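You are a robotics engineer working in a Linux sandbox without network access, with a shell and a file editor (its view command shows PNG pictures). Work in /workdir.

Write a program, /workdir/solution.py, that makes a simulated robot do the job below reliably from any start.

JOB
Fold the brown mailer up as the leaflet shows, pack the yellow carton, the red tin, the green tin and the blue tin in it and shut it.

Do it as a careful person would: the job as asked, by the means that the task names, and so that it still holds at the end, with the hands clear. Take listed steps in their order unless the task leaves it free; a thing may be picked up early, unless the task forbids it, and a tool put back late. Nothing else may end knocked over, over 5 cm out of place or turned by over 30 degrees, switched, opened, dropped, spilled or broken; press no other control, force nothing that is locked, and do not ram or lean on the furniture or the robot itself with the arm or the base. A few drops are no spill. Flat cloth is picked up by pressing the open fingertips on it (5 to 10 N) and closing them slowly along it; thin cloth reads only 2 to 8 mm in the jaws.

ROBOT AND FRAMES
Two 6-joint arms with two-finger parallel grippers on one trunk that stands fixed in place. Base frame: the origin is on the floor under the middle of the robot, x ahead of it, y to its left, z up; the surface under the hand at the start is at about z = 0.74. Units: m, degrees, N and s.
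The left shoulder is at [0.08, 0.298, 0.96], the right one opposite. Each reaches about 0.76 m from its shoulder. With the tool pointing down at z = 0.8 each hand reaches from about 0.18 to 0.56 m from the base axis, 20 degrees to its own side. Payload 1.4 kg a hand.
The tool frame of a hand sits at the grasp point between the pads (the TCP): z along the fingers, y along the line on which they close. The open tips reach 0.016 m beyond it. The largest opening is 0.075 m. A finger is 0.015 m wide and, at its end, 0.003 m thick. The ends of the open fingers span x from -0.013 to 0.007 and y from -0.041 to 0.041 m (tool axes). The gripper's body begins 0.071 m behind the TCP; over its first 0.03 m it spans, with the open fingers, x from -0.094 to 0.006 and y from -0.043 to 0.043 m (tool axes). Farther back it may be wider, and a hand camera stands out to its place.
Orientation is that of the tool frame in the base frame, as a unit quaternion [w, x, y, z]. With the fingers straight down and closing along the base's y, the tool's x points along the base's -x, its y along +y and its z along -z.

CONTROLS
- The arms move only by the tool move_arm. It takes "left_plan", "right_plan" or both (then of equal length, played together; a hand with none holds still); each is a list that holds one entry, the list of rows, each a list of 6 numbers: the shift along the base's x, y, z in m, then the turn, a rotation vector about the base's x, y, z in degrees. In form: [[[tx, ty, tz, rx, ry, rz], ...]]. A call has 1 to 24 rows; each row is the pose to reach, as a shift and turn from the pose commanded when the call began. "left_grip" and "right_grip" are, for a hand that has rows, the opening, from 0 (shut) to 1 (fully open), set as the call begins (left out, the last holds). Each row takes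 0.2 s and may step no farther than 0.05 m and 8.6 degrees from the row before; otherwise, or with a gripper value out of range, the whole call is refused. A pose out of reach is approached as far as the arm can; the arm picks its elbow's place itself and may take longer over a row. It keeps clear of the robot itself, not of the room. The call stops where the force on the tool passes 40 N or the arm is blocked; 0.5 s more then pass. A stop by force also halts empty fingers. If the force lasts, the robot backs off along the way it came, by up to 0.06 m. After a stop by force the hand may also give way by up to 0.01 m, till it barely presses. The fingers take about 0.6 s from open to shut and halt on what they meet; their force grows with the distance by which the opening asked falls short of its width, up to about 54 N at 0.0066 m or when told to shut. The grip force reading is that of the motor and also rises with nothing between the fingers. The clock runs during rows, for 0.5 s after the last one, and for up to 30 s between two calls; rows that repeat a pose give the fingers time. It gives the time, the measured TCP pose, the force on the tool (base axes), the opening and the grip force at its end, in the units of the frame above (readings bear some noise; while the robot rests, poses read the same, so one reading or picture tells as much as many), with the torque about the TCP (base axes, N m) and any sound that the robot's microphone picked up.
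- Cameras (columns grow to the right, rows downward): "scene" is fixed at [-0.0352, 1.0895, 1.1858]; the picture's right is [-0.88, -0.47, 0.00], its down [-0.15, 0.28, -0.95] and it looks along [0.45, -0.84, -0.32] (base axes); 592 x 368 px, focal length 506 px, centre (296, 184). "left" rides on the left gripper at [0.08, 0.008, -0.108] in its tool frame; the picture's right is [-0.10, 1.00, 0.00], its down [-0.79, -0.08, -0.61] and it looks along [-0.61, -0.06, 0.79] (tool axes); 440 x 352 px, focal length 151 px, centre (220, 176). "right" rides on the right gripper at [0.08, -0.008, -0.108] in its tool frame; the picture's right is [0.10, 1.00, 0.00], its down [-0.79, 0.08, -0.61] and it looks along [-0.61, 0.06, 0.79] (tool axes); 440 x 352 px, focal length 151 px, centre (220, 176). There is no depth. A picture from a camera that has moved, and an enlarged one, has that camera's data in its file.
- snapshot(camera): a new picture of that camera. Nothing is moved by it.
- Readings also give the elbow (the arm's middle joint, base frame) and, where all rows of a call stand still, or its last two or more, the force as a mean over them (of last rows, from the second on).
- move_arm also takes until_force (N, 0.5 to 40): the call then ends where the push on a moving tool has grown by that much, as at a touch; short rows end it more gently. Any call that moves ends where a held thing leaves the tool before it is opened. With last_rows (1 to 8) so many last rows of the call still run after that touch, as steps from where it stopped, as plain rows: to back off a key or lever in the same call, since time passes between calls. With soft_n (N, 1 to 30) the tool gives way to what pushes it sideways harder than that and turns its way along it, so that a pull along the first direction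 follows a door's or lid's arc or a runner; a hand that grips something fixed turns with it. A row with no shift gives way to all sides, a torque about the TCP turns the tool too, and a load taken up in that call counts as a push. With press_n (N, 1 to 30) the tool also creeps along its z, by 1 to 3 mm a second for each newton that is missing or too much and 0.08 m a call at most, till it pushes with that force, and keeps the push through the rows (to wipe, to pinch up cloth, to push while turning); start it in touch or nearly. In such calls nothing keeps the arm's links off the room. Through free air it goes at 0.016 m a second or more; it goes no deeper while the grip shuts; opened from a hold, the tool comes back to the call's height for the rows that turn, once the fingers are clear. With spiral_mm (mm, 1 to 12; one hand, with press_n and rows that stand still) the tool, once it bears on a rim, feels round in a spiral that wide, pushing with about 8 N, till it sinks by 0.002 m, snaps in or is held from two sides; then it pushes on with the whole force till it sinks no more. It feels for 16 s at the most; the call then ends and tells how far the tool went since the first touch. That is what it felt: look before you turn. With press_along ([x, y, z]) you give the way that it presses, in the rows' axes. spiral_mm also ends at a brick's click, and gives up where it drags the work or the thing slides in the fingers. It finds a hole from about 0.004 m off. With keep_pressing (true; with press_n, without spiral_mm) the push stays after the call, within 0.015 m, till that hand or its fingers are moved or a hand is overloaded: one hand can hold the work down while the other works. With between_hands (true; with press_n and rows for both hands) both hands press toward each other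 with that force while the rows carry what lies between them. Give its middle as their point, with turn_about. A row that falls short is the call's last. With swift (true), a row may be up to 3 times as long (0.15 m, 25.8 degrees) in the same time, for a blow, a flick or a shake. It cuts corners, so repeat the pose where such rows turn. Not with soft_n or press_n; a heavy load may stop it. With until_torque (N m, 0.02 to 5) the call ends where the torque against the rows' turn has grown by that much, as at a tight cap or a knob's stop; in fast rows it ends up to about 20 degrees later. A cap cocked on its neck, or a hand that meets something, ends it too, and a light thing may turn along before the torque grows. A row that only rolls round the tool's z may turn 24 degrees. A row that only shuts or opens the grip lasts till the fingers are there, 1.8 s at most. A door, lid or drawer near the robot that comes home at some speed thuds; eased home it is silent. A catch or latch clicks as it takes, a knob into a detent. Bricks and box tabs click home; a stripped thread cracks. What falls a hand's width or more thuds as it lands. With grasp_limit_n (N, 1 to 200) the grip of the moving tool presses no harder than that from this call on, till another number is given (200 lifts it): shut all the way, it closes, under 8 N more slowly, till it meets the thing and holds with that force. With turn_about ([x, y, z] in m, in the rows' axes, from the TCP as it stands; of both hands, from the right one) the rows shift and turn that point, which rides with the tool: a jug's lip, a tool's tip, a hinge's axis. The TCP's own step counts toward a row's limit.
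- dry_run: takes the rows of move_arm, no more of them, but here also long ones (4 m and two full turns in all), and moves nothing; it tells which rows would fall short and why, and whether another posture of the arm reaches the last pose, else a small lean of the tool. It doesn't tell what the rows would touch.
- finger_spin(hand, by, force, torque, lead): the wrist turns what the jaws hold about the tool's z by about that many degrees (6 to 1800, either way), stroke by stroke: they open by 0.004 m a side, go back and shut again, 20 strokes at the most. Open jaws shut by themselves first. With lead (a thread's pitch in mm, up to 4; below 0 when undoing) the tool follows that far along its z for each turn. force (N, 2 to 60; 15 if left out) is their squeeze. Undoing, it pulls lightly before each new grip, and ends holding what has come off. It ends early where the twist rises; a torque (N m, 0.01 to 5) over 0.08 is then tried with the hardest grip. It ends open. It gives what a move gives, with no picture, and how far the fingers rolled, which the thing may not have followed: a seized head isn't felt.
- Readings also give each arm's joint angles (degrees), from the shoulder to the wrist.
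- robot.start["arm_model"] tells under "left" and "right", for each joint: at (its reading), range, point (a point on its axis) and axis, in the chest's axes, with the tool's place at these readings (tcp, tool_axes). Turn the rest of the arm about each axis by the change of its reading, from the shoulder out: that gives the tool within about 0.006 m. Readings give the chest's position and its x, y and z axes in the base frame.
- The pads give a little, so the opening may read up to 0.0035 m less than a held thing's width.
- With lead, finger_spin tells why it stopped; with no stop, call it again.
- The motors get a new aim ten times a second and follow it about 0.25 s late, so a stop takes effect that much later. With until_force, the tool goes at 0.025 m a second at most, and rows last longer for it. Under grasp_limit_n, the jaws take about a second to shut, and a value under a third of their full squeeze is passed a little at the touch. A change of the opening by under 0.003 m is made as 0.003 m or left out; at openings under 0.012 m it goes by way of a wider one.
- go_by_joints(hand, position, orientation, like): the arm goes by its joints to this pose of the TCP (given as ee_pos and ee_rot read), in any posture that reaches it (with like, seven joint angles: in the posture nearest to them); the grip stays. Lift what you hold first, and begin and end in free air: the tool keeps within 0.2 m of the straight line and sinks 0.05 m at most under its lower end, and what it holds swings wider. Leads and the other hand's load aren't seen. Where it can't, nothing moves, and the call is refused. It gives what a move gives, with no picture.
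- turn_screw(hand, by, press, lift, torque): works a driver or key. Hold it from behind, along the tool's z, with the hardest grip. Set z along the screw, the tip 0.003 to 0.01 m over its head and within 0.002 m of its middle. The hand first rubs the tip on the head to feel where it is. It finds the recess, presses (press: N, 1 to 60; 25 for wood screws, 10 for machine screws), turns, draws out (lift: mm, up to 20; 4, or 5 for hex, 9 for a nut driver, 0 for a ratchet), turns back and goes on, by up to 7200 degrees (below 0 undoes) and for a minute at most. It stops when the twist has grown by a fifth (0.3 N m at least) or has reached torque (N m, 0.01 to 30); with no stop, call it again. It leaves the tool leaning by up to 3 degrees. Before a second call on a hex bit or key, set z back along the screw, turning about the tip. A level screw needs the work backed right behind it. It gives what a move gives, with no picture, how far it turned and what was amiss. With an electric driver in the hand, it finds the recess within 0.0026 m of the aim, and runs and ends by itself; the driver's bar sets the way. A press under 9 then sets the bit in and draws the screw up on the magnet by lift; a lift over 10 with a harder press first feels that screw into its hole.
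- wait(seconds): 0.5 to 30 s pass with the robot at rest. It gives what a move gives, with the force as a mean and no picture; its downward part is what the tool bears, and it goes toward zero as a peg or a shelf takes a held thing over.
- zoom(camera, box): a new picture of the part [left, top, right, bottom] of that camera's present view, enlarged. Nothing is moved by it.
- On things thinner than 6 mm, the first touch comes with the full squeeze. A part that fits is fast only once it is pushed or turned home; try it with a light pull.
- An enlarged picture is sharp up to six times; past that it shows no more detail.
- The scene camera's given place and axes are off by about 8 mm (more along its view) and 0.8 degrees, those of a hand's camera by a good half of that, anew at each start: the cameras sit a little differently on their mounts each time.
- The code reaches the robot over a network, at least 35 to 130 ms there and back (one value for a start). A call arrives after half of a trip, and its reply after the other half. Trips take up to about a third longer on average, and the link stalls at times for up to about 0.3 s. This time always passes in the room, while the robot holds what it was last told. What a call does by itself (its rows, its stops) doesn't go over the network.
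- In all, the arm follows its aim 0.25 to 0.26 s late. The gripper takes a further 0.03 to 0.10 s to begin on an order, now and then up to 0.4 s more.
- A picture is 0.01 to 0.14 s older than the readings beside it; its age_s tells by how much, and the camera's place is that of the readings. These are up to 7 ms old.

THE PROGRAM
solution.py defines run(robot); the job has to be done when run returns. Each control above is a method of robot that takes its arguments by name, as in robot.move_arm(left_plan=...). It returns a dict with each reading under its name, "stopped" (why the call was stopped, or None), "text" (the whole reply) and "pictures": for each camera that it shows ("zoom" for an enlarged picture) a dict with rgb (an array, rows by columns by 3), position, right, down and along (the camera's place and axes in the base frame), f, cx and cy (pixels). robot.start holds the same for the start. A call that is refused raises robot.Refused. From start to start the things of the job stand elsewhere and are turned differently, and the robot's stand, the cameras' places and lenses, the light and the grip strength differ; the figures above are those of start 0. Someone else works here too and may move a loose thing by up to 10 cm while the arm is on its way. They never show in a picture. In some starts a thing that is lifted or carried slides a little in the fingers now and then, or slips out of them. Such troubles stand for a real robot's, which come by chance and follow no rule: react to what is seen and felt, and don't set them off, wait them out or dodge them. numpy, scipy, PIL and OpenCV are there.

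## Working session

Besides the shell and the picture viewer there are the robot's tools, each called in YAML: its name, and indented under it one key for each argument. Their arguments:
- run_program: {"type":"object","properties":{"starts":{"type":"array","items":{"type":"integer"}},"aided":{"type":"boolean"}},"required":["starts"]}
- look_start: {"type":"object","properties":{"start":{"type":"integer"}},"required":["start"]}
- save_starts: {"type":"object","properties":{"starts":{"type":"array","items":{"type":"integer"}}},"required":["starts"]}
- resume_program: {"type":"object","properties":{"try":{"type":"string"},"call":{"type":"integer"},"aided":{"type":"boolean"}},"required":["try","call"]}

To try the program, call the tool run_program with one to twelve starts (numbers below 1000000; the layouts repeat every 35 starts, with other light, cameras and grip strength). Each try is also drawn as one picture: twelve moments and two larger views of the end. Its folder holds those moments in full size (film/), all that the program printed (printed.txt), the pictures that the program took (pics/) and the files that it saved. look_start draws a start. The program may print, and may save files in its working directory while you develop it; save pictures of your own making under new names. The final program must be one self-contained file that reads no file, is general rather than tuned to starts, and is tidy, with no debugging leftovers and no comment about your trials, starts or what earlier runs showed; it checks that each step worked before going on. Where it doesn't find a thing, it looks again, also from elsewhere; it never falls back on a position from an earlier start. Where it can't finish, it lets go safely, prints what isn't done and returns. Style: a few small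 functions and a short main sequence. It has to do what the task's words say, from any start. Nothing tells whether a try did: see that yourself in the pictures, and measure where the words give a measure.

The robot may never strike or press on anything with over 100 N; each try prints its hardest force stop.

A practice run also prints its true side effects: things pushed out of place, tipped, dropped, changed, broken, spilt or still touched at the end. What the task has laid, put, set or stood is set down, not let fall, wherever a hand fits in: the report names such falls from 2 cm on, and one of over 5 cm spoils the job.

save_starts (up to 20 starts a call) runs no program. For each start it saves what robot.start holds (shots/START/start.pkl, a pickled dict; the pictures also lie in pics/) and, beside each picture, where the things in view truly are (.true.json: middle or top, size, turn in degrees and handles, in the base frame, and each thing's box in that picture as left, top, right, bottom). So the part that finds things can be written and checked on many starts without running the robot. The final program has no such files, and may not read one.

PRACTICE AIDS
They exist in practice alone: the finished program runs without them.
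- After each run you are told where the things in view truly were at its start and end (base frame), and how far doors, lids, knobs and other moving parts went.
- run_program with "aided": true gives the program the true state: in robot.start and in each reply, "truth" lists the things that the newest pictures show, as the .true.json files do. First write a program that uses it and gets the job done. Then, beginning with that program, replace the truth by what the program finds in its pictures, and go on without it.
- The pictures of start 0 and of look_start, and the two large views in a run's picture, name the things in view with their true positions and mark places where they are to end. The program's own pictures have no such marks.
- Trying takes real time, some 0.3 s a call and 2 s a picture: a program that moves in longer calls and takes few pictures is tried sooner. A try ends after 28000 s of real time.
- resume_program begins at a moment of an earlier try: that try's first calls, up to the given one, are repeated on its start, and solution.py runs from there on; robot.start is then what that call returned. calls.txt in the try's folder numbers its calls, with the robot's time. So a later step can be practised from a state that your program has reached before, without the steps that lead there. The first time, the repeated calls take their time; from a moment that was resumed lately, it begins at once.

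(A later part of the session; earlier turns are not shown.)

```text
truly, at the end (base frame, m): brown mailer middle [0.21, 0.235, 0.921], turned -147.0 degrees; yellow carton middle [0.368, -0.526, 0.751], turned -1.0 degrees; brown mailer inside top [0.212, 0.231, 0.922], turned -147.0 degrees; red tin middle [0.398, 0.273, 0.75], turned -35.0 degrees; green tin middle [0.398, 0.387, 0.75], turned -96.0 degrees; blue tin middle [0.25, -0.523, 0.75], turned 154.0 degrees; brown mailer left front ear middle [0.278, 0.313, 0.961], turned to 89.9 degrees (shut 90.0, open 0.0); brown mailer left wall top middle [0.301, 0.277, 0.986], turned to 59.4 degrees (shut 90.0, open 0.0); brown mailer left inner wall middle [0.295, 0.281, 0.957], turned to 120.1 degrees (shut 90.0, open 0.0); brown mailer left outer wall middle [0.3, 0.286, 0.953], turned to 90.4 degrees (shut 90.0, open 0.0); brown mailer left back ear middle [0.317, 0.254, 0.945], turned to 89.9 degrees (shut 90.0, open 0.0); brown mailer front wall middle [0.179, 0.282, 0.967], turned to 88.1 degrees (shut 90.0, open 0.0); brown mailer left lid wing middle [0.361, 0.217, 1.03], turned to 0.0 degrees (shut 90.0, open 0.0); brown mailer back wall middle [0.249, 0.175, 0.939], turned to 87.3 degrees (shut 90.0, open 0.0); brown mailer lid middle [0.264, 0.153, 1.03], turned to -1.1 degrees (shut 90.0, open 0.0); brown mailer right front ear middle [0.11, 0.202, 0.961], turned to 86.4 degrees (shut 90.0, open 0.0)
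truly, parts that move: brown mailer left outer wall turns from 90 (shut) to 0 (open) degrees: 0 at the start, -0.3 to 90.4 on the way, 90.4 at the end; brown mailer left wall top turns from 90 (shut) to 0 (open) degrees: 0 at the start, -3.8 to 82 on the way, 59.4 at the end; brown mailer left inner wall turns from 90 (shut) to 0 (open) degrees: 0 at the start, -0.1 to 126.8 on the way, 120.1 at the end; brown mailer left front ear turns from 90 (shut) to 0 (open) degrees: -0 at the start, -59.5 to 153.4 on the way, 89.9 at the end; brown mailer left back ear turns from 90 (shut) to 0 (open) degrees: 0 at the start, -43.7 to 152.3 on the way, 89.9 at the end; brown mailer right wall top turns from 90 (shut) to 0 (open) degrees: 0 at the start, -2.6 to 8 on the way, 0.4 at the end; brown mailer right inner wall turns from 90 (shut) to 0 (open) degrees: 0 at the start, -0.1 to 45.3 on the way, 15.6 at the end; brown mailer right outer wall turns from 90 (shut) to 0 (open) degrees: 0 at the start, -0.2 to 15 on the way, 0.7 at the end
!!! withdraw left Failed('a hand bumped into something')
!!! withdraw right Failed('a hand bumped into something')
!!! NOT DONE roll over the left side 963
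!!! NOT DONE roll over the left side 1215
STOP 1247 stopped in row 2 (left hand): the held thing left the tool; the commanded pose i
!!! NOT DONE roll over the left side 1289
Stopped, as there is no room to roll over the left side. Not done: folding the mailer, pac
!!! back_off 1289 Failed('there is no room to roll over the left side')
end 1292 real 1557 cpu 153

start 3: the program ran to its end; ended at 2021 s after 1252 calls; force stops 0; side effects: none; picture: runs/077_start3/film.png
truly, at the start (base frame, m): brown mailer middle [0.409, 0.044, 0.741], turned -102.0 degrees; yellow carton middle [0.407, -0.295, 0.751], turned -52.0 degrees; brown mailer inside top [0.413, 0.043, 0.743], turned -102.0 degrees; red tin middle [0.297, 0.311, 0.75], turned -78.0 degrees; green tin middle [0.39, 0.312, 0.75], turned 101.0 degrees; blue tin middle [0.498, -0.206, 0.75], turned -96.0 degrees; brown mailer left front ear middle [0.342, 0.189, 0.741], turned to -0.0 degrees (shut 90.0, open 0.0); brown mailer left outer wall middle [0.437, 0.177, 0.741], turned to 0.0 degrees (shut 90.0, open 0.0); brown mailer left wall top middle [0.444, 0.212, 0.741], turned to 0.0 degrees (shut 90.0, open 0.0); brown mailer left inner wall middle [0.452, 0.247, 0.741], turned to 0.0 degrees (shut 90.0, open 0.0); brown mailer front wall middle [0.315, 0.064, 0.741], turned to 0.0 degrees (shut 90.0, open 0.0); brown mailer right wall top middle [0.373, -0.124, 0.741], turned to 0.0 degrees (shut 90.0, open 0.0); brown mailer right front ear middle [0.289, -0.062, 0.741], turned to -0.0 degrees (shut 90.0, open 0.0); brown mailer right inner wall middle [0.366, -0.159, 0.741], turned to 0.0 degrees (shut 90.0, open 0.0); brown mailer right outer wall middle [0.381, -0.089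, 0.741], turned to 0.0 degrees (shut 90.0, open 0.0); brown mailer left back ear middle [0.529, 0.15, 0.741], turned to 0.0 degrees (shut 90.0, open 0.0)
truly, at the end (base frame, m): brown mailer middle [0.385, -0.102, 0.741], turned -87.0 degrees; yellow carton middle [0.377, -0.635, 0.751], turned -134.0 degrees; brown mailer inside top [0.389, -0.101, 0.743], turned -87.0 degrees; red tin middle [0.297, 0.311, 0.75], turned -78.0 degrees; green tin middle [0.39, 0.312, 0.75], turned 101.0 degrees; blue tin middle [0.377, -0.516, 0.75], turned -137.0 degrees; brown mailer right inner wall middle [0.395, -0.307, 0.753], turned to 19.6 degrees (shut 90.0, open 0.0); brown mailer right lid wing middle [0.46, -0.214, 0.87], turned to -2.0 degrees (shut 90.0, open 0.0); brown mailer right front ear middle [0.354, -0.204, 0.773], turned to 88.1 degrees (shut 90.0, open 0.0); brown mailer right wall top middle [0.394, -0.273, 0.742], turned to 0.2 degrees (shut 90.0, open 0.0); brown mailer right outer wall middle [0.392, -0.238, 0.742], turned to 0.1 degrees (shut 90.0, open 0.0); brown mailer right back ear middle [0.426, -0.199, 0.774], turned to 92.1 degrees (shut 90.0, open 0.0); brown mailer left wall top middle [0.378, 0.042, 0.796], turned to 35.2 degrees (shut 90.0, open 0.0); brown mailer tuck flap middle [0.457, -0.098, 0.96], turned to -1.0 degrees (shut 90.0, open 0.0); brown mailer front wall middle [0.321, -0.105, 0.774], turned to 89.3 degrees (shut 90.0, open 0.0); brown mailer left inner wall middle [0.379, 0.012, 0.811], turned to 72.6 degrees (shut 90.0, open 0.0)
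truly, parts that move: brown mailer left front ear turns from 90 (shut) to 0 (open) degrees: -0 at the start, -34.5 to 150 on the way, 88.8 at the end; brown mailer left outer wall turns from 90 (shut) to 0 (open) degrees: 0 at the start, -0.2 to 90.5 on the way, 51.8 at the end; brown mailer left wall top turns from 90 (shut) to 0 (open) degrees: 0 at the start, -0.7 to 77 on the way, 35.2 at the end; brown mailer left inner wall turns from 90 (shut) to 0 (open) degrees: 0 at the start, -0.1 to 124.1 on the way, 72.6 at the end; brown mailer front wall turns from 90 (shut) to 0 (open) degrees: 0 at the start, 0 to 148.5 on the way, 89.3 at the end; brown mailer right wall top turns from 90 (shut) to 0 (open) degrees: 0 at the start, -0.2 to 11.6 on the way, 0.2 at the end; brown mailer right front ear turns from 90 (shut) to 0 (open) degrees: -0 at the start, -17.3 to 148 on the way, 88.1 at the end; brown mailer right inner wall turns from 90 (shut) to 0 (open) degrees: 0 at the start, -0.1 to 46.7 on the way, 19.6 at the end
!!! NOT DONE roll over the left side 962
STOP 1025 stopped in row 2 (left hand): the held thing left the tool; the commanded pose i
!!! NOT DONE roll over the left side 1049
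!!! NOT DONE roll over the left side 1105
!!! NOT DONE roll over the left side 1195
!!! NOT DONE roll over the left side 1250
Stopped, as the hands did not manage to roll over the left side. Not done: folding the mai
!!! back_off 1250 Failed('the hands did not manage to roll over the left side')
end 1252 real 1534 cpu 133

start 5: the program ran to its end; ended at 2586 s after 1449 calls; force stops 6, the hardest at 60 N; side effects: none; picture: runs/077_start5/film.png
truly, at the start (base frame, m): brown mailer middle [0.333, -0.05, 0.741], turned -90.0 degrees; yellow carton middle [0.304, -0.343, 0.751], turned 176.0 degrees; brown mailer inside top [0.337, -0.05, 0.743], turned -90.0 degrees; red tin middle [0.274, 0.276, 0.75], turned 125.0 degrees; green tin middle [0.427, 0.25, 0.75], turned 134.0 degrees; blue tin middle [0.425, -0.421, 0.75], turned -58.0 degrees; brown mailer left outer wall middle [0.334, 0.086, 0.741], turned to 0.0 degrees (shut 90.0, open 0.0); brown mailer left wall top middle [0.335, 0.122, 0.741], turned to 0.0 degrees (shut 90.0, open 0.0); brown mailer right outer wall middle [0.332, -0.186, 0.741], turned to 0.0 degrees (shut 90.0, open 0.0); brown mailer right wall top middle [0.332, -0.222, 0.741], turned to 0.0 degrees (shut 90.0, open 0.0); brown mailer right back ear middle [0.427, -0.18, 0.741], turned to 0.0 degrees (shut 90.0, open 0.0); brown mailer left inner wall middle [0.335, 0.157, 0.741], turned to 0.0 degrees (shut 90.0, open 0.0); brown mailer right inner wall middle [0.332, -0.257, 0.741], turned to 0.0 degrees (shut 90.0, open 0.0); brown mailer left front ear middle [0.239, 0.079, 0.741], turned to -0.0 degrees (shut 90.0, open 0.0); brown mailer left back ear middle [0.43, 0.078, 0.741], turned to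 0.0 degrees (shut 90.0, open 0.0); brown mailer right front ear middle [0.237, -0.178, 0.741], turned to -0.0 degrees (shut 90.0, open 0.0)
truly, at the end (base frame, m): brown mailer middle [0.385, -0.112, 0.741], turned -90.0 degrees; yellow carton middle [0.318, -0.526, 0.751], turned 178.0 degrees; brown mailer inside top [0.389, -0.112, 0.743], turned -90.0 degrees; red tin middle [0.274, 0.276, 0.75], turned 125.0 degrees; green tin middle [0.393, 0.348, 0.75], turned 106.0 degrees; blue tin middle [0.439, -0.529, 0.75], turned -12.0 degrees; brown mailer right inner wall middle [0.383, -0.317, 0.753], turned to 19.6 degrees (shut 90.0, open 0.0); brown mailer right lid wing middle [0.454, -0.228, 0.87], turned to -1.9 degrees (shut 90.0, open 0.0); brown mailer right front ear middle [0.345, -0.211, 0.776], turned to 90.0 degrees (shut 90.0, open 0.0); brown mailer right wall top middle [0.383, -0.283, 0.742], turned to 0.3 degrees (shut 90.0, open 0.0); brown mailer right outer wall middle [0.384, -0.248, 0.742], turned to 0.0 degrees (shut 90.0, open 0.0); brown mailer right back ear middle [0.42, -0.211, 0.774], turned to 90.7 degrees (shut 90.0, open 0.0); brown mailer left inner wall middle [0.386, 0.095, 0.748], turned to 13.0 degrees (shut 90.0, open 0.0); brown mailer tuck flap middle [0.459, -0.112, 0.96], turned to -1.0 degrees (shut 90.0, open 0.0); brown mailer left wall top middle [0.386, 0.06, 0.742], turned to -1.6 degrees (shut 90.0, open 0.0); brown mailer front wall middle [0.317, -0.111, 0.774], turned to 83.3 degrees (shut 90.0, open 0.0)
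truly, parts that move: brown mailer left outer wall turns from 90 (shut) to 0 (open) degrees: 0 at the start, -0.3 to 0.4 on the way, 0.2 at the end; brown mailer left wall top turns from 90 (shut) to 0 (open) degrees: 0 at the start, -4.7 to 10.2 on the way, -1.6 at the end; brown mailer right outer wall turns from 90 (shut) to 0 (open) degrees: 0 at the start, -0.2 to 0.9 on the way, 0 at the end; brown mailer right wall top turns from 90 (shut) to 0 (open) degrees: 0 at the start, 0 to 11.1 on the way, 0.3 at the end; brown mailer right back ear turns from 90 (shut) to 0 (open) degrees: 0 at the start, -32.4 to 152.4 on the way, 90.7 at the end; brown mailer left inner wall turns from 90 (shut) to 0 (open) degrees: 0 at the start, -0.1 to 51.7 on the way, 13 at the end; brown mailer right inner wall turns from 90 (shut) to 0 (open) degrees: 0 at the start, -0.1 to 46.6 on the way, 19.6 at the end; brown mailer left front ear turns from 90 (shut) to 0 (open) degrees: -0 at the start, -53.3 to 158.4 on the way, 71 at the end
!!! NOT DONE raise the left side 990
!!! NOT DONE raise the left side 1062
!!! NOT DONE raise the left side 1200
!!! NOT DONE raise the left side 1268
!!! NOT DONE raise the left side 1374
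!!! NOT DONE raise the left side 1447
Stopped, as the hands did not manage to raise the left side. Not done: folding the mailer,
!!! back_off 1447 Failed('the hands did not manage to raise the left side')
end 1449 real 1946 cpu 196

start 7: the program ran to its end; ended at 1458 s after 800 calls; force stops 0; side effects: none; picture: runs/077_start7/film.png
truly, at the start (base frame, m): brown mailer middle [0.283, -0.076, 0.741], turned -122.0 degrees; yellow carton middle [0.206, -0.376, 0.751], turned 113.0 degrees; brown mailer inside top [0.287, -0.078, 0.743], turned -122.0 degrees; red tin middle [0.274, 0.206, 0.75], turned -175.0 degrees; green tin middle [0.417, 0.22, 0.75], turned -131.0 degrees; blue tin middle [0.289, -0.523, 0.75], turned 92.0 degrees; brown mailer left front ear middle [0.27, 0.084, 0.741], turned to -0.0 degrees (shut 90.0, open 0.0); brown mailer left outer wall middle [0.355, 0.04, 0.741], turned to 0.0 degrees (shut 90.0, open 0.0); brown mailer front wall middle [0.202, -0.025, 0.741], turned to 0.0 degrees (shut 90.0, open 0.0); brown mailer left wall top middle [0.374, 0.07, 0.741], turned to 0.0 degrees (shut 90.0, open 0.0); brown mailer right back ear middle [0.296, -0.235, 0.741], turned to 0.0 degrees (shut 90.0, open 0.0); brown mailer left inner wall middle [0.393, 0.1, 0.741], turned to 0.0 degrees (shut 90.0, open 0.0); brown mailer left back ear middle [0.432, -0.017, 0.741], turned to 0.0 degrees (shut 90.0, open 0.0); brown mailer right lid wing middle [0.385, -0.276, 0.741], turned to 0.0 degrees (shut 90.0, open 0.0); brown mailer back wall middle [0.365, -0.127, 0.741], turned to -0.0 degrees (shut 90.0, open 0.0); brown mailer right outer wall middle [0.212, -0.191, 0.741], turned to 0.0 degrees (shut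 90.0, open 0.0)
truly, at the end (base frame, m): brown mailer middle [0.376, -0.076, 0.741], turned -91.0 degrees; yellow carton middle [0.369, -0.603, 0.751], turned 44.0 degrees; brown mailer inside top [0.38, -0.076, 0.743], turned -91.0 degrees; red tin middle [0.348, 0.354, 0.75], turned 159.0 degrees; green tin middle [0.428, 0.433, 0.75], turned -133.0 degrees; blue tin middle [0.289, -0.523, 0.75], turned 92.0 degrees; brown mailer right inner wall middle [0.371, -0.282, 0.751], turned to 16.4 degrees (shut 90.0, open 0.0); brown mailer right lid wing middle [0.453, -0.194, 0.869], turned to -2.0 degrees (shut 90.0, open 0.0); brown mailer right wall top middle [0.372, -0.248, 0.742], turned to 0.4 degrees (shut 90.0, open 0.0); brown mailer right front ear middle [0.337, -0.178, 0.774], turned to 84.8 degrees (shut 90.0, open 0.0); brown mailer left inner wall middle [0.38, 0.13, 0.751], turned to 16.7 degrees (shut 90.0, open 0.0); brown mailer right outer wall middle [0.373, -0.212, 0.742], turned to 0.0 degrees (shut 90.0, open 0.0); brown mailer right back ear middle [0.412, -0.178, 0.775], turned to 86.8 degrees (shut 90.0, open 0.0); brown mailer left wall top middle [0.379, 0.096, 0.742], turned to 0.1 degrees (shut 90.0, open 0.0); brown mailer left lid wing middle [0.449, 0.037, 0.87], turned to 19.6 degrees (shut 90.0, open 0.0); brown mailer left front ear middle [0.342, 0.025, 0.774], turned to 90.1 degrees (shut 90.0, open 0.0)
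truly, parts that move: brown mailer left front ear turns from 90 (shut) to 0 (open) degrees: -0 at the start, -50.2 to 151.6 on the way, 90.1 at the end; brown mailer left outer wall turns from 90 (shut) to 0 (open) degrees: 0 at the start, -0.2 to 1 on the way, 0 at the end; brown mailer front wall turns from 90 (shut) to 0 (open) degrees: 0 at the start, 0 to 152.5 on the way, 88.3 at the end; brown mailer left wall top turns from 90 (shut) to 0 (open) degrees: 0 at the start, -3.2 to 7.1 on the way, 0.1 at the end; brown mailer right back ear turns from 90 (shut) to 0 (open) degrees: 0 at the start, -30.5 to 152.7 on the way, 86.8 at the end; brown mailer left inner wall turns from 90 (shut) to 0 (open) degrees: 0 at the start, -0.1 to 47 on the way, 16.7 at the end; brown mailer left back ear turns from 90 (shut) to 0 (open) degrees: 0 at the start, -30.5 to 152.3 on the way, 90.6 at the end; brown mailer right lid wing turns from 90 (shut) to 0 (open) degrees: 0 at the start, -23.9 to 50.9 on the way, -2 at the end
!!! NOT DONE pry up the front 243
Stopped, as there is no room to raise the left side. Not done: folding the mailer, packing
!!! back_off 798 Failed('there is no room to raise the left side')
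end 800 real 1469 cpu 237

start 8: the program ran to its end; ended at 1943 s after 1168 calls; force stops 3, the hardest at 53 N; side effects: none; picture: runs/077_start8/film.png
truly, at the start (base frame, m): brown mailer middle [0.336, 0.009, 0.741], turned -105.0 degrees; yellow carton middle [0.21, -0.316, 0.751], turned -15.0 degrees; brown mailer inside top [0.339, 0.008, 0.743], turned -105.0 degrees; red tin middle [0.228, 0.318, 0.75], turned -8.0 degrees; green tin middle [0.395, 0.379, 0.75], turned 19.0 degrees; blue tin middle [0.453, -0.342, 0.75], turned 34.0 degrees; brown mailer right outer wall middle [0.299, -0.122, 0.741], turned to 0.0 degrees (shut 90.0, open 0.0); brown mailer right wall top middle [0.29, -0.156, 0.741], turned to 0.0 degrees (shut 90.0, open 0.0); brown mailer right back ear middle [0.393, -0.14, 0.741], turned to 0.0 degrees (shut 90.0, open 0.0); brown mailer left front ear middle [0.278, 0.159, 0.741], turned to -0.0 degrees (shut 90.0, open 0.0); brown mailer left outer wall middle [0.372, 0.14, 0.741], turned to 0.0 degrees (shut 90.0, open 0.0); brown mailer right inner wall middle [0.28, -0.19, 0.741], turned to 0.0 degrees (shut 90.0, open 0.0); brown mailer left wall top middle [0.381, 0.175, 0.741], turned to 0.0 degrees (shut 90.0, open 0.0); brown mailer right front ear middle [0.21, -0.089, 0.741], turned to -0.0 degrees (shut 90.0, open 0.0); brown mailer front wall middle [0.243, 0.035, 0.741], turned to 0.0 degrees (shut 90.0, open 0.0); brown mailer left inner wall middle [0.391, 0.209, 0.741], turned to 0.0 degrees (shut 90.0, open 0.0)
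truly, at the end (base frame, m): brown mailer middle [0.401, -0.098, 0.741], turned -87.0 degrees; yellow carton middle [0.363, -0.505, 0.751], turned -89.0 degrees; brown mailer inside top [0.405, -0.098, 0.743], turned -87.0 degrees; red tin middle [0.228, 0.318, 0.75], turned -8.0 degrees; green tin middle [0.395, 0.379, 0.75], turned 19.0 degrees; blue tin middle [0.479, -0.507, 0.75], turned 27.0 degrees; brown mailer right inner wall middle [0.412, -0.303, 0.753], turned to 18.4 degrees (shut 90.0, open 0.0); brown mailer right lid wing middle [0.485, -0.21, 0.869], turned to 0.0 degrees (shut 90.0, open 0.0); brown mailer right front ear middle [0.372, -0.2, 0.772], turned to 89.6 degrees (shut 90.0, open 0.0); brown mailer right wall top middle [0.411, -0.27, 0.742], turned to 0.6 degrees (shut 90.0, open 0.0); brown mailer right outer wall middle [0.409, -0.234, 0.742], turned to 0.5 degrees (shut 90.0, open 0.0); brown mailer right back ear middle [0.443, -0.194, 0.774], turned to 92.5 degrees (shut 90.0, open 0.0); brown mailer left wall top middle [0.393, 0.045, 0.796], turned to 38.6 degrees (shut 90.0, open 0.0); brown mailer front wall middle [0.338, -0.101, 0.774], turned to 91.2 degrees (shut 90.0, open 0.0); brown mailer tuck flap middle [0.495, -0.093, 0.958], turned to -1.0 degrees (shut 90.0, open 0.0); leaflet middle [0.59, 0.419, 0.873], turned -94.0 degrees
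truly, parts that move: brown mailer right outer wall turns from 90 (shut) to 0 (open) degrees: 0 at the start, -0.2 to 1.8 on the way, 0.5 at the end; brown mailer right wall top turns from 90 (shut) to 0 (open) degrees: 0 at the start, -0.3 to 11.5 on the way, 0.6 at the end; brown mailer right back ear turns from 90 (shut) to 0 (open) degrees: 0 at the start, -30.1 to 156.4 on the way, 92.5 at the end; brown mailer left front ear turns from 90 (shut) to 0 (open) degrees: -0 at the start, -47.5 to 150.6 on the way, 89.5 at the end; brown mailer left outer wall turns from 90 (shut) to 0 (open) degrees: 0 at the start, -0.2 to 90.5 on the way, 51.7 at the end; brown mailer right inner wall turns from 90 (shut) to 0 (open) degrees: 0 at the start, 0 to 44.2 on the way, 18.4 at the end; brown mailer left wall top turns from 90 (shut) to 0 (open) degrees: 0 at the start, -0.6 to 98 on the way, 38.6 at the end; brown mailer right front ear turns from 90 (shut) to 0 (open) degrees: -0 at the start, -47.5 to 150.6 on the way, 89.6 at the end
!!! NOT DONE roll over the left side 998
!!! withdraw left Failed('the left hand finds no free way')
!!! NOT DONE roll over the left side 1027
!!! NOT DONE roll over the left side 1117
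STOP 1146 stopped in row 2 (left hand): the held thing left the tool; the commanded pose i
!!! NOT DONE roll over the left side 1166
Stopped, as the hands did not manage to roll over the left side. Not done: folding the mai
!!! back_off 1166 Failed('the hands did not manage to roll over the left side')
end 1168 real 1552 cpu 137

start 11: the program ran to its end; ended at 1877 s after 1127 calls; force stops 0; side effects: none; picture: runs/077_start11/film.png
truly, at the start (base frame, m): brown mailer middle [0.411, -0.043, 0.741], turned -106.0 degrees; yellow carton middle [0.425, -0.44, 0.751], turned 133.0 degrees; brown mailer inside top [0.415, -0.044, 0.743], turned -106.0 degrees; red tin middle [0.342, 0.206, 0.75], turned -45.0 degrees; green tin middle [0.535, 0.3, 0.75], turned 31.0 degrees; blue tin middle [0.684, -0.27, 0.75], turned 48.0 degrees; brown mailer right inner wall middle [0.355, -0.242, 0.741], turned to 0.0 degrees (shut 90.0, open 0.0); brown mailer right wall top middle [0.364, -0.208, 0.741], turned to 0.0 degrees (shut 90.0, open 0.0); brown mailer left front ear middle [0.355, 0.107, 0.741], turned to -0.0 degrees (shut 90.0, open 0.0); brown mailer right outer wall middle [0.374, -0.173, 0.741], turned to 0.0 degrees (shut 90.0, open 0.0); brown mailer right front ear middle [0.285, -0.14, 0.741], turned to -0.0 degrees (shut 90.0, open 0.0); brown mailer front wall middle [0.319, -0.016, 0.741], turned to 0.0 degrees (shut 90.0, open 0.0); brown mailer left outer wall middle [0.449, 0.088, 0.741], turned to 0.0 degrees (shut 90.0, open 0.0); brown mailer right back ear middle [0.468, -0.192, 0.741], turned to 0.0 degrees (shut 90.0, open 0.0); brown mailer left wall top middle [0.459, 0.123, 0.741], turned to 0.0 degrees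 (shut 90.0, open 0.0); brown mailer left inner wall middle [0.468, 0.157, 0.741], turned to 0.0 degrees (shut 90.0, open 0.0)
truly, at the end (base frame, m): brown mailer middle [0.375, -0.103, 0.741], turned -83.0 degrees; yellow carton middle [0.372, -0.515, 0.751], turned -179.0 degrees; brown mailer inside top [0.379, -0.102, 0.743], turned -83.0 degrees; red tin middle [0.329, 0.36, 0.75], turned -50.0 degrees; green tin middle [0.535, 0.3, 0.75], turned 31.0 degrees; blue tin middle [0.491, -0.514, 0.75], turned 64.0 degrees; brown mailer right inner wall middle [0.399, -0.307, 0.752], turned to 16.8 degrees (shut 90.0, open 0.0); brown mailer right lid wing middle [0.453, -0.211, 0.87], turned to 2.1 degrees (shut 90.0, open 0.0); brown mailer right front ear middle [0.352, -0.205, 0.772], turned to 91.2 degrees (shut 90.0, open 0.0); brown mailer right wall top middle [0.395, -0.273, 0.742], turned to 0.1 degrees (shut 90.0, open 0.0); brown mailer right outer wall middle [0.391, -0.238, 0.742], turned to 0.5 degrees (shut 90.0, open 0.0); brown mailer right back ear middle [0.422, -0.198, 0.773], turned to 90.2 degrees (shut 90.0, open 0.0); brown mailer left wall top middle [0.359, 0.037, 0.798], turned to 35.3 degrees (shut 90.0, open 0.0); brown mailer tuck flap middle [0.442, -0.095, 0.96], turned to -0.2 degrees (shut 90.0, open 0.0); brown mailer front wall middle [0.312, -0.11, 0.774], turned to 91.3 degrees (shut 90.0, open 0.0); brown mailer left lid wing middle [0.416, 0.016, 0.87], turned to 28.3 degrees (shut 90.0, open 0.0)
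truly, parts that move: brown mailer right inner wall turns from 90 (shut) to 0 (open) degrees: 0 at the start, -0.1 to 48.4 on the way, 16.8 at the end; brown mailer right wall top turns from 90 (shut) to 0 (open) degrees: 0 at the start, -3.7 to 10.8 on the way, 0.1 at the end; brown mailer left front ear turns from 90 (shut) to 0 (open) degrees: -0 at the start, -53.6 to 153.2 on the way, 89.1 at the end; brown mailer right outer wall turns from 90 (shut) to 0 (open) degrees: 0 at the start, -0.3 to 0.8 on the way, 0.5 at the end; brown mailer right front ear turns from 90 (shut) to 0 (open) degrees: -0 at the start, -29.3 to 153.3 on the way, 91.2 at the end; brown mailer front wall turns from 90 (shut) to 0 (open) degrees: 0 at the start, 0 to 153.4 on the way, 91.3 at the end; brown mailer left outer wall turns from 90 (shut) to 0 (open) degrees: 0 at the start, -0.3 to 90.5 on the way, 54.8 at the end; brown mailer right back ear turns from 90 (shut) to 0 (open) degrees: 0 at the start, -46.7 to 151.8 on the way, 90.2 at the end
!!! NOT DONE roll over the left side 836
STOP 868 stopped in row 2 (left hand): the held thing left the tool; the commanded pose is
!!! NOT DONE roll over the left side 895
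!!! NOT DONE roll over the left side 981
!!! NOT DONE roll over the left side 1036
!!! NOT DONE roll over the left side 1125
Stopped, as there is no room to roll over the left side. Not done: folding the mailer, pac
!!! back_off 1125 Failed('there is no room to roll over the left side')
end 1127 real 1466 cpu 139

start 12: the program ran to its end; ended at 1347 s after 753 calls; force stops 0; side effects: none; picture: runs/077_start12/film.png
truly, at the start (base frame, m): brown mailer middle [0.326, -0.021, 0.741], turned -102.0 degrees; yellow carton middle [0.453, -0.303, 0.751], turned -6.0 degrees; brown mailer inside top [0.33, -0.022, 0.743], turned -102.0 degrees; red tin middle [0.269, 0.283, 0.75], turned -12.0 degrees; green tin middle [0.454, 0.36, 0.75], turned 133.0 degrees; blue tin middle [0.249, -0.343, 0.75], turned 82.0 degrees; brown mailer left outer wall middle [0.355, 0.112, 0.741], turned to 0.0 degrees (shut 90.0, open 0.0); brown mailer right back ear middle [0.391, -0.167, 0.741], turned to 0.0 degrees (shut 90.0, open 0.0); brown mailer left front ear middle [0.26, 0.125, 0.741], turned to -0.0 degrees (shut 90.0, open 0.0); brown mailer left wall top middle [0.363, 0.147, 0.741], turned to 0.0 degrees (shut 90.0, open 0.0); brown mailer right outer wall middle [0.297, -0.154, 0.741], turned to 0.0 degrees (shut 90.0, open 0.0); brown mailer right wall top middle [0.289, -0.189, 0.741], turned to 0.0 degrees (shut 90.0, open 0.0); brown mailer right inner wall middle [0.281, -0.224, 0.741], turned to 0.0 degrees (shut 90.0, open 0.0); brown mailer left inner wall middle [0.37, 0.181, 0.741], turned to 0.0 degrees (shut 90.0, open 0.0); brown mailer left back ear middle [0.446, 0.084, 0.741], turned to 0.0 degrees (shut 90.0, open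 0.0); brown mailer right lid wing middle [0.489, -0.176, 0.741], turned to 0.0 degrees (shut 90.0, open 0.0)
truly, at the end (base frame, m): brown mailer middle [0.403, -0.067, 0.741], turned -88.0 degrees; yellow carton middle [0.47, -0.514, 0.751], turned -90.0 degrees; brown mailer inside top [0.407, -0.066, 0.743], turned -88.0 degrees; red tin middle [0.269, 0.283, 0.75], turned -12.0 degrees; green tin middle [0.454, 0.36, 0.75], turned 133.0 degrees; blue tin middle [0.352, -0.516, 0.75], turned 33.0 degrees; brown mailer right inner wall middle [0.41, -0.273, 0.75], turned to 15.3 degrees (shut 90.0, open 0.0); brown mailer right lid wing middle [0.461, -0.175, 0.871], turned to 40.2 degrees (shut 90.0, open 0.0); brown mailer left inner wall middle [0.399, 0.082, 0.821], turned to 60.8 degrees (shut 90.0, open 0.0); brown mailer right wall top middle [0.409, -0.238, 0.742], turned to -1.1 degrees (shut 90.0, open 0.0); brown mailer right front ear middle [0.37, -0.168, 0.773], turned to 89.4 degrees (shut 90.0, open 0.0); brown mailer left wall top middle [0.398, 0.087, 0.787], turned to 1.5 degrees (shut 90.0, open 0.0); brown mailer right outer wall middle [0.407, -0.203, 0.742], turned to 0.2 degrees (shut 90.0, open 0.0); brown mailer left lid wing middle [0.47, 0.052, 0.87], turned to 0.0 degrees (shut 90.0, open 0.0); brown mailer right back ear middle [0.443, -0.166, 0.774], turned to 89.1 degrees (shut 90.0, open 0.0); brown mailer left outer wall middle [0.399, 0.061, 0.763], turned to 42.0 degrees (shut 90.0, open 0.0)
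truly, parts that move: brown mailer left outer wall turns from 90 (shut) to 0 (open) degrees: 0 at the start, -0.4 to 77.3 on the way, 42 at the end; brown mailer right back ear turns from 90 (shut) to 0 (open) degrees: 0 at the start, -36 to 153.3 on the way, 89.1 at the end; brown mailer left front ear turns from 90 (shut) to 0 (open) degrees: -0 at the start, -55.8 to 148.3 on the way, 88.2 at the end; brown mailer left wall top turns from 90 (shut) to 0 (open) degrees: 0 at the start, -2.6 to 12.7 on the way, 1.5 at the end; brown mailer right outer wall turns from 90 (shut) to 0 (open) degrees: 0 at the start, -0.3 to 0.3 on the way, 0.2 at the end; brown mailer right wall top turns from 90 (shut) to 0 (open) degrees: 0 at the start, -3.6 to 7 on the way, -1.1 at the end; brown mailer right inner wall turns from 90 (shut) to 0 (open) degrees: 0 at the start, -0.1 to 46.3 on the way, 15.3 at the end; brown mailer left inner wall turns from 90 (shut) to 0 (open) degrees: 0 at the start, 0 to 104.1 on the way, 60.8 at the end
!!! NOT DONE pry up the front 237
!!! NOT DONE pry up the left inner 492
Stopped, as there is no room to roll over the left side. Not done: folding the mailer, pac
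!!! back_off 751 Failed('there is no room to roll over the left side')
end 753 real 1109 cpu 120

start 13: the program ran to its end; ended at 1811 s after 1116 calls; force stops 1, the hardest at 43 N; side effects: mailer front is still touched; mailer left side is still touched; mailer left inner is still touched; picture: runs/077_start13/film.png
truly, at the start (base frame, m): brown mailer middle [0.27, 0.081, 0.741], turned -102.0 degrees; yellow carton middle [0.552, -0.126, 0.751], turned 24.0 degrees; brown mailer inside top [0.274, 0.08, 0.743], turned -102.0 degrees; red tin middle [0.342, 0.406, 0.75], turned -31.0 degrees; green tin middle [0.445, 0.379, 0.75], turned 160.0 degrees; blue tin middle [0.306, -0.299, 0.75], turned 116.0 degrees; brown mailer left wall top middle [0.307, 0.249, 0.741], turned to 0.0 degrees (shut 90.0, open 0.0); brown mailer left inner wall middle [0.314, 0.284, 0.741], turned to 0.0 degrees (shut 90.0, open 0.0); brown mailer left outer wall middle [0.299, 0.214, 0.741], turned to 0.0 degrees (shut 90.0, open 0.0); brown mailer left front ear middle [0.204, 0.227, 0.741], turned to -0.0 degrees (shut 90.0, open 0.0); brown mailer left back ear middle [0.39, 0.186, 0.741], turned to 0.0 degrees (shut 90.0, open 0.0); brown mailer front wall middle [0.176, 0.102, 0.741], turned to 0.0 degrees (shut 90.0, open 0.0); brown mailer back wall middle [0.364, 0.06, 0.741], turned to -0.0 degrees (shut 90.0, open 0.0); brown mailer left lid wing middle [0.483, 0.153, 0.741], turned to 0.0 degrees (shut 90.0, open 0.0); brown mailer lid middle [0.457, 0.04, 0.741], turned to -0.0 degrees (shut 90.0, open 0.0); brown mailer right outer wall middle [0.241, -0.052, 0.741], turned to 0.0 degrees (shut 90.0, open 0.0)
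truly, at the end (base frame, m): brown mailer middle [0.189, 0.245, 0.929], turned -145.0 degrees; yellow carton middle [0.458, -0.521, 0.751], turned 0.0 degrees; brown mailer inside top [0.191, 0.242, 0.929], turned -145.0 degrees; red tin middle [0.342, 0.406, 0.75], turned -31.0 degrees; green tin middle [0.445, 0.379, 0.75], turned 160.0 degrees; blue tin middle [0.34, -0.519, 0.75], turned 115.0 degrees; brown mailer left front ear middle [0.259, 0.321, 0.973], turned to 89.9 degrees (shut 90.0, open 0.0); brown mailer left inner wall middle [0.277, 0.289, 0.962], turned to 119.9 degrees (shut 90.0, open 0.0); brown mailer left outer wall middle [0.281, 0.294, 0.958], turned to 90.4 degrees (shut 90.0, open 0.0); brown mailer left wall top middle [0.286, 0.281, 0.99], turned to 59.7 degrees (shut 90.0, open 0.0); brown mailer front wall middle [0.161, 0.285, 0.985], turned to 85.6 degrees (shut 90.0, open 0.0); brown mailer left lid wing middle [0.354, 0.212, 1.015], turned to 15.3 degrees (shut 90.0, open 0.0); brown mailer back wall middle [0.232, 0.184, 0.933], turned to 84.4 degrees (shut 90.0, open 0.0); brown mailer lid middle [0.262, 0.142, 1.012], turned to -7.2 degrees (shut 90.0, open 0.0); brown mailer right front ear middle [0.095, 0.206, 0.976], turned to 90.2 degrees (shut 90.0, open 0.0); brown mailer right back ear middle [0.135, 0.148, 0.947], turned to 90.5 degrees (shut 90.0, open 0.0)
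truly, parts that move: brown mailer left wall top turns from 90 (shut) to 0 (open) degrees: 0 at the start, -2.8 to 96.3 on the way, 59.7 at the end; brown mailer left inner wall turns from 90 (shut) to 0 (open) degrees: 0 at the start, -0.1 to 123.1 on the way, 119.9 at the end; brown mailer left outer wall turns from 90 (shut) to 0 (open) degrees: 0 at the start, -0.2 to 90.5 on the way, 90.4 at the end; brown mailer left front ear turns from 90 (shut) to 0 (open) degrees: -0 at the start, -59.7 to 151.9 on the way, 89.9 at the end; brown mailer left back ear turns from 90 (shut) to 0 (open) degrees: 0 at the start, -28.7 to 155.1 on the way, 89.9 at the end; brown mailer front wall turns from 90 (shut) to 0 (open) degrees: 0 at the start, 0 to 155.2 on the way, 85.6 at the end; brown mailer back wall turns from 90 (shut) to 0 (open) degrees: -0 at the start, -0.2 to 148.2 on the way, 84.4 at the end; brown mailer left lid wing turns from 90 (shut) to 0 (open) degrees: 0 at the start, -1.6 to 15.4 on the way, 15.3 at the end
STOP 928 stopped in row 2 (left hand): the force on the tool passed its limit at 43 N (the
!!! withdraw left Failed('a hand bumped into something')
!!! NOT DONE roll over the left side 939
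!!! NOT DONE roll over the left side 995
!!! back_off 1097 Failed('the mailer is not as it should be')
Stopped, as the left hand finds no free way. Not done: folding the mailer, packing it, shu
!!! back_off 1113 Failed('the left hand finds no free way')
The hands could not be brought clear.
end 1116 real 1419 cpu 130

start 15: the program ran to its end; ended at 1926 s after 1172 calls; force stops 1, the hardest at 45 N; side effects: mailer right inner is still touched; mailer left side is still touched; mailer left roll is still touched; mailer left inner is still touched; picture: runs/077_start15/film.png
truly, at the start (base frame, m): brown mailer middle [0.416, -0.066, 0.741], turned -83.0 degrees; yellow carton middle [0.643, -0.285, 0.751], turned -2.0 degrees; brown mailer inside top [0.42, -0.066, 0.743], turned -83.0 degrees; red tin middle [0.432, 0.281, 0.75], turned 92.0 degrees; green tin middle [0.532, 0.264, 0.75], turned -117.0 degrees; blue tin middle [0.344, -0.382, 0.75], turned 31.0 degrees; brown mailer right front ear middle [0.337, -0.206, 0.741], turned to -0.0 degrees (shut 90.0, open 0.0); brown mailer right outer wall middle [0.432, -0.201, 0.741], turned to 0.0 degrees (shut 90.0, open 0.0); brown mailer front wall middle [0.32, -0.078, 0.741], turned to 0.0 degrees (shut 90.0, open 0.0); brown mailer right wall top middle [0.436, -0.237, 0.741], turned to 0.0 degrees (shut 90.0, open 0.0); brown mailer right inner wall middle [0.441, -0.272, 0.741], turned to 0.0 degrees (shut 90.0, open 0.0); brown mailer left front ear middle [0.306, 0.05, 0.741], turned to -0.0 degrees (shut 90.0, open 0.0); brown mailer right back ear middle [0.526, -0.183, 0.741], turned to 0.0 degrees (shut 90.0, open 0.0); brown mailer back wall middle [0.512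, -0.055, 0.741], turned to -0.0 degrees (shut 90.0, open 0.0); brown mailer left outer wall middle [0.399, 0.069, 0.741], turned to 0.0 degrees (shut 90.0, open 0.0); brown mailer left wall top middle [0.395, 0.104, 0.741], turned to 0.0 degrees (shut 90.0, open 0.0)
truly, at the end (base frame, m): brown mailer middle [0.253, 0.23, 0.888], turned -121.0 degrees; yellow carton middle [0.451, -0.518, 0.751], turned 0.0 degrees; brown mailer inside top [0.257, 0.228, 0.888], turned -121.0 degrees; red tin middle [0.432, 0.281, 0.75], turned 92.0 degrees; green tin middle [0.532, 0.264, 0.75], turned -117.0 degrees; blue tin middle [0.332, -0.517, 0.75], turned 35.0 degrees; brown mailer left front ear middle [0.272, 0.321, 0.948], turned to 90.1 degrees (shut 90.0, open 0.0); brown mailer left wall top middle [0.303, 0.294, 0.978], turned to 44.3 degrees (shut 90.0, open 0.0); brown mailer left inner wall middle [0.299, 0.296, 0.948], turned to 126.8 degrees (shut 90.0, open 0.0); brown mailer left outer wall middle [0.304, 0.306, 0.945], turned to 90.4 degrees (shut 90.0, open 0.0); brown mailer front wall middle [0.198, 0.251, 0.928], turned to 90.1 degrees (shut 90.0, open 0.0); brown mailer left lid wing middle [0.369, 0.256, 1.03], turned to 7.0 degrees (shut 90.0, open 0.0); brown mailer back wall middle [0.31, 0.189, 0.909], turned to 87.1 degrees (shut 90.0, open 0.0); brown mailer lid middle [0.314, 0.159, 0.999], turned to -0.4 degrees (shut 90.0, open 0.0); brown mailer right front ear middle [0.172, 0.154, 0.897], turned to 88.2 degrees (shut 90.0, open 0.0); brown mailer right back ear middle [0.235, 0.121, 0.888], turned to 90.4 degrees (shut 90.0, open 0.0)
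truly, parts that move: brown mailer right front ear turns from 90 (shut) to 0 (open) degrees: -0 at the start, -24.8 to 148.6 on the way, 88.2 at the end; brown mailer right outer wall turns from 90 (shut) to 0 (open) degrees: 0 at the start, -112.4 to 14.8 on the way, -112.4 at the end; brown mailer front wall turns from 90 (shut) to 0 (open) degrees: 0 at the start, 0 to 151.4 on the way, 90.1 at the end; brown mailer right wall top turns from 90 (shut) to 0 (open) degrees: 0 at the start, -3.7 to 11.5 on the way, -3.7 at the end; brown mailer right inner wall turns from 90 (shut) to 0 (open) degrees: 0 at the start, -6.4 to 44.2 on the way, -1.9 at the end; brown mailer left front ear turns from 90 (shut) to 0 (open) degrees: -0 at the start, -46.5 to 153.9 on the way, 90.1 at the end; brown mailer right back ear turns from 90 (shut) to 0 (open) degrees: 0 at the start, -40.8 to 152.3 on the way, 90.4 at the end; brown mailer back wall turns from 90 (shut) to 0 (open) degrees: -0 at the start, -0.2 to 151 on the way, 87.1 at the end
!!! NOT DONE roll over the left side 941
!!! NOT DONE roll over the left side 1031
STOP 1130 stopped in row 2 (left hand): the held thing left the tool; the commanded pose i
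!!! back_off 1151 Failed('the left hand finds no free way')
!!! withdraw right Failed('the left hand finds no free way')
Stopped, as the mailer is not as it should be. Not done: folding the mailer, packing it, s
!!! back_off 1169 Failed('the mailer is not as it should be')
The hands could not be brought clear.
end 1172 real 1559 cpu 152

start 16: the program ran to its end; ended at 1638 s after 1020 calls; force stops 5, the hardest at 46 N; side effects: mailer front is still touched; mailer left dust is still touched; mailer left side is still touched; mailer left inner is still touched; picture: runs/077_start16/film.png
truly, at the start (base frame, m): brown mailer middle [0.273, 0.024, 0.741], turned -109.0 degrees; yellow carton middle [0.391, -0.291, 0.751], turned 123.0 degrees; brown mailer inside top [0.277, 0.023, 0.743], turned -109.0 degrees; red tin middle [0.209, 0.271, 0.75], turned -143.0 degrees; green tin middle [0.327, 0.313, 0.75], turned -129.0 degrees; blue tin middle [0.492, -0.257, 0.75], turned 37.0 degrees; brown mailer left wall top middle [0.33, 0.186, 0.741], turned to 0.0 degrees (shut 90.0, open 0.0); brown mailer left inner wall middle [0.342, 0.22, 0.741], turned to 0.0 degrees (shut 90.0, open 0.0); brown mailer left outer wall middle [0.318, 0.152, 0.741], turned to 0.0 degrees (shut 90.0, open 0.0); brown mailer left back ear middle [0.406, 0.114, 0.741], turned to 0.0 degrees (shut 90.0, open 0.0); brown mailer right back ear middle [0.321, -0.129, 0.741], turned to 0.0 degrees (shut 90.0, open 0.0); brown mailer left front ear middle [0.226, 0.177, 0.741], turned to -0.0 degrees (shut 90.0, open 0.0); brown mailer right outer wall middle [0.228, -0.104, 0.741], turned to 0.0 degrees (shut 90.0, open 0.0); brown mailer right lid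 wing middle [0.417, -0.149, 0.741], turned to 0.0 degrees (shut 90.0, open 0.0); brown mailer back wall middle [0.365, -0.008, 0.741], turned to -0.0 degrees (shut 90.0, open 0.0); brown mailer right wall top middle [0.216, -0.138, 0.741], turned to 0.0 degrees (shut 90.0, open 0.0)
truly, at the end (base frame, m): brown mailer middle [0.286, 0.213, 0.869], turned -124.0 degrees; yellow carton middle [0.397, -0.51, 0.751], turned 46.0 degrees; brown mailer inside top [0.287, 0.21, 0.872], turned -124.0 degrees; red tin middle [0.209, 0.271, 0.75], turned -143.0 degrees; green tin middle [0.327, 0.313, 0.75], turned -129.0 degrees; blue tin middle [0.398, -0.63, 0.75], turned -65.0 degrees; brown mailer left inner wall middle [0.295, 0.291, 0.988], turned to 58.9 degrees (shut 90.0, open 0.0); brown mailer left wall top middle [0.322, 0.311, 0.987], turned to 42.8 degrees (shut 90.0, open 0.0); brown mailer left front ear middle [0.293, 0.303, 0.932], turned to 88.8 degrees (shut 90.0, open 0.0); brown mailer left outer wall middle [0.329, 0.298, 0.956], turned to 44.1 degrees (shut 90.0, open 0.0); brown mailer left lid wing middle [0.307, 0.21, 1.064], turned to -1.3 degrees (shut 90.0, open 0.0); brown mailer front wall middle [0.229, 0.254, 0.865], turned to 92.1 degrees (shut 90.0, open 0.0); brown mailer back wall middle [0.304, 0.158, 0.923], turned to 75.8 degrees (shut 90.0, open 0.0); brown mailer lid middle [0.254, 0.131, 0.998], turned to -0.5 degrees (shut 90.0, open 0.0); brown mailer right front ear middle [0.199, 0.164, 0.82], turned to 87.1 degrees (shut 90.0, open 0.0); brown mailer tuck flap middle [0.205, 0.105, 1.071], turned to 0.1 degrees (shut 90.0, open 0.0)
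truly, parts that move: brown mailer left wall top turns from 90 (shut) to 0 (open) degrees: 0 at the start, -3.9 to 94.8 on the way, 42.8 at the end; brown mailer left inner wall turns from 90 (shut) to 0 (open) degrees: 0 at the start, -0.2 to 110.6 on the way, 58.9 at the end; brown mailer left outer wall turns from 90 (shut) to 0 (open) degrees: 0 at the start, -0.3 to 92.2 on the way, 44.1 at the end; brown mailer left back ear turns from 90 (shut) to 0 (open) degrees: 0 at the start, -30.2 to 155.5 on the way, 89.1 at the end; brown mailer right back ear turns from 90 (shut) to 0 (open) degrees: 0 at the start, -30.2 to 154.4 on the way, 91.8 at the end; brown mailer left front ear turns from 90 (shut) to 0 (open) degrees: -0 at the start, -19.9 to 151.6 on the way, 88.8 at the end; brown mailer right outer wall turns from 90 (shut) to 0 (open) degrees: 0 at the start, -0.2 to 2.2 on the way, 1.2 at the end; brown mailer right lid wing turns from 90 (shut) to 0 (open) degrees: 0 at the start, -24.5 to 56.1 on the way, -2.4 at the end
!!! NOT DONE roll over the left side 896
!!! NOT DONE roll over the left side 949
STOP 980 stopped in row 2 (left hand): the force on the tool passed its limit at 46 N (the
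!!! withdraw left Failed('a hand bumped into something')
!!! back_off 1002 Failed('the mailer is not as it should be')
STOP 1014 stopped in row 6 (left hand): the held thing left the tool; the commanded pose i
Stopped, as the mailer is not as it should be. Not done: folding the mailer, packing it, s
!!! back_off 1018 Failed('the mailer is not as it should be')
end 1020 real 1276 cpu 112
```

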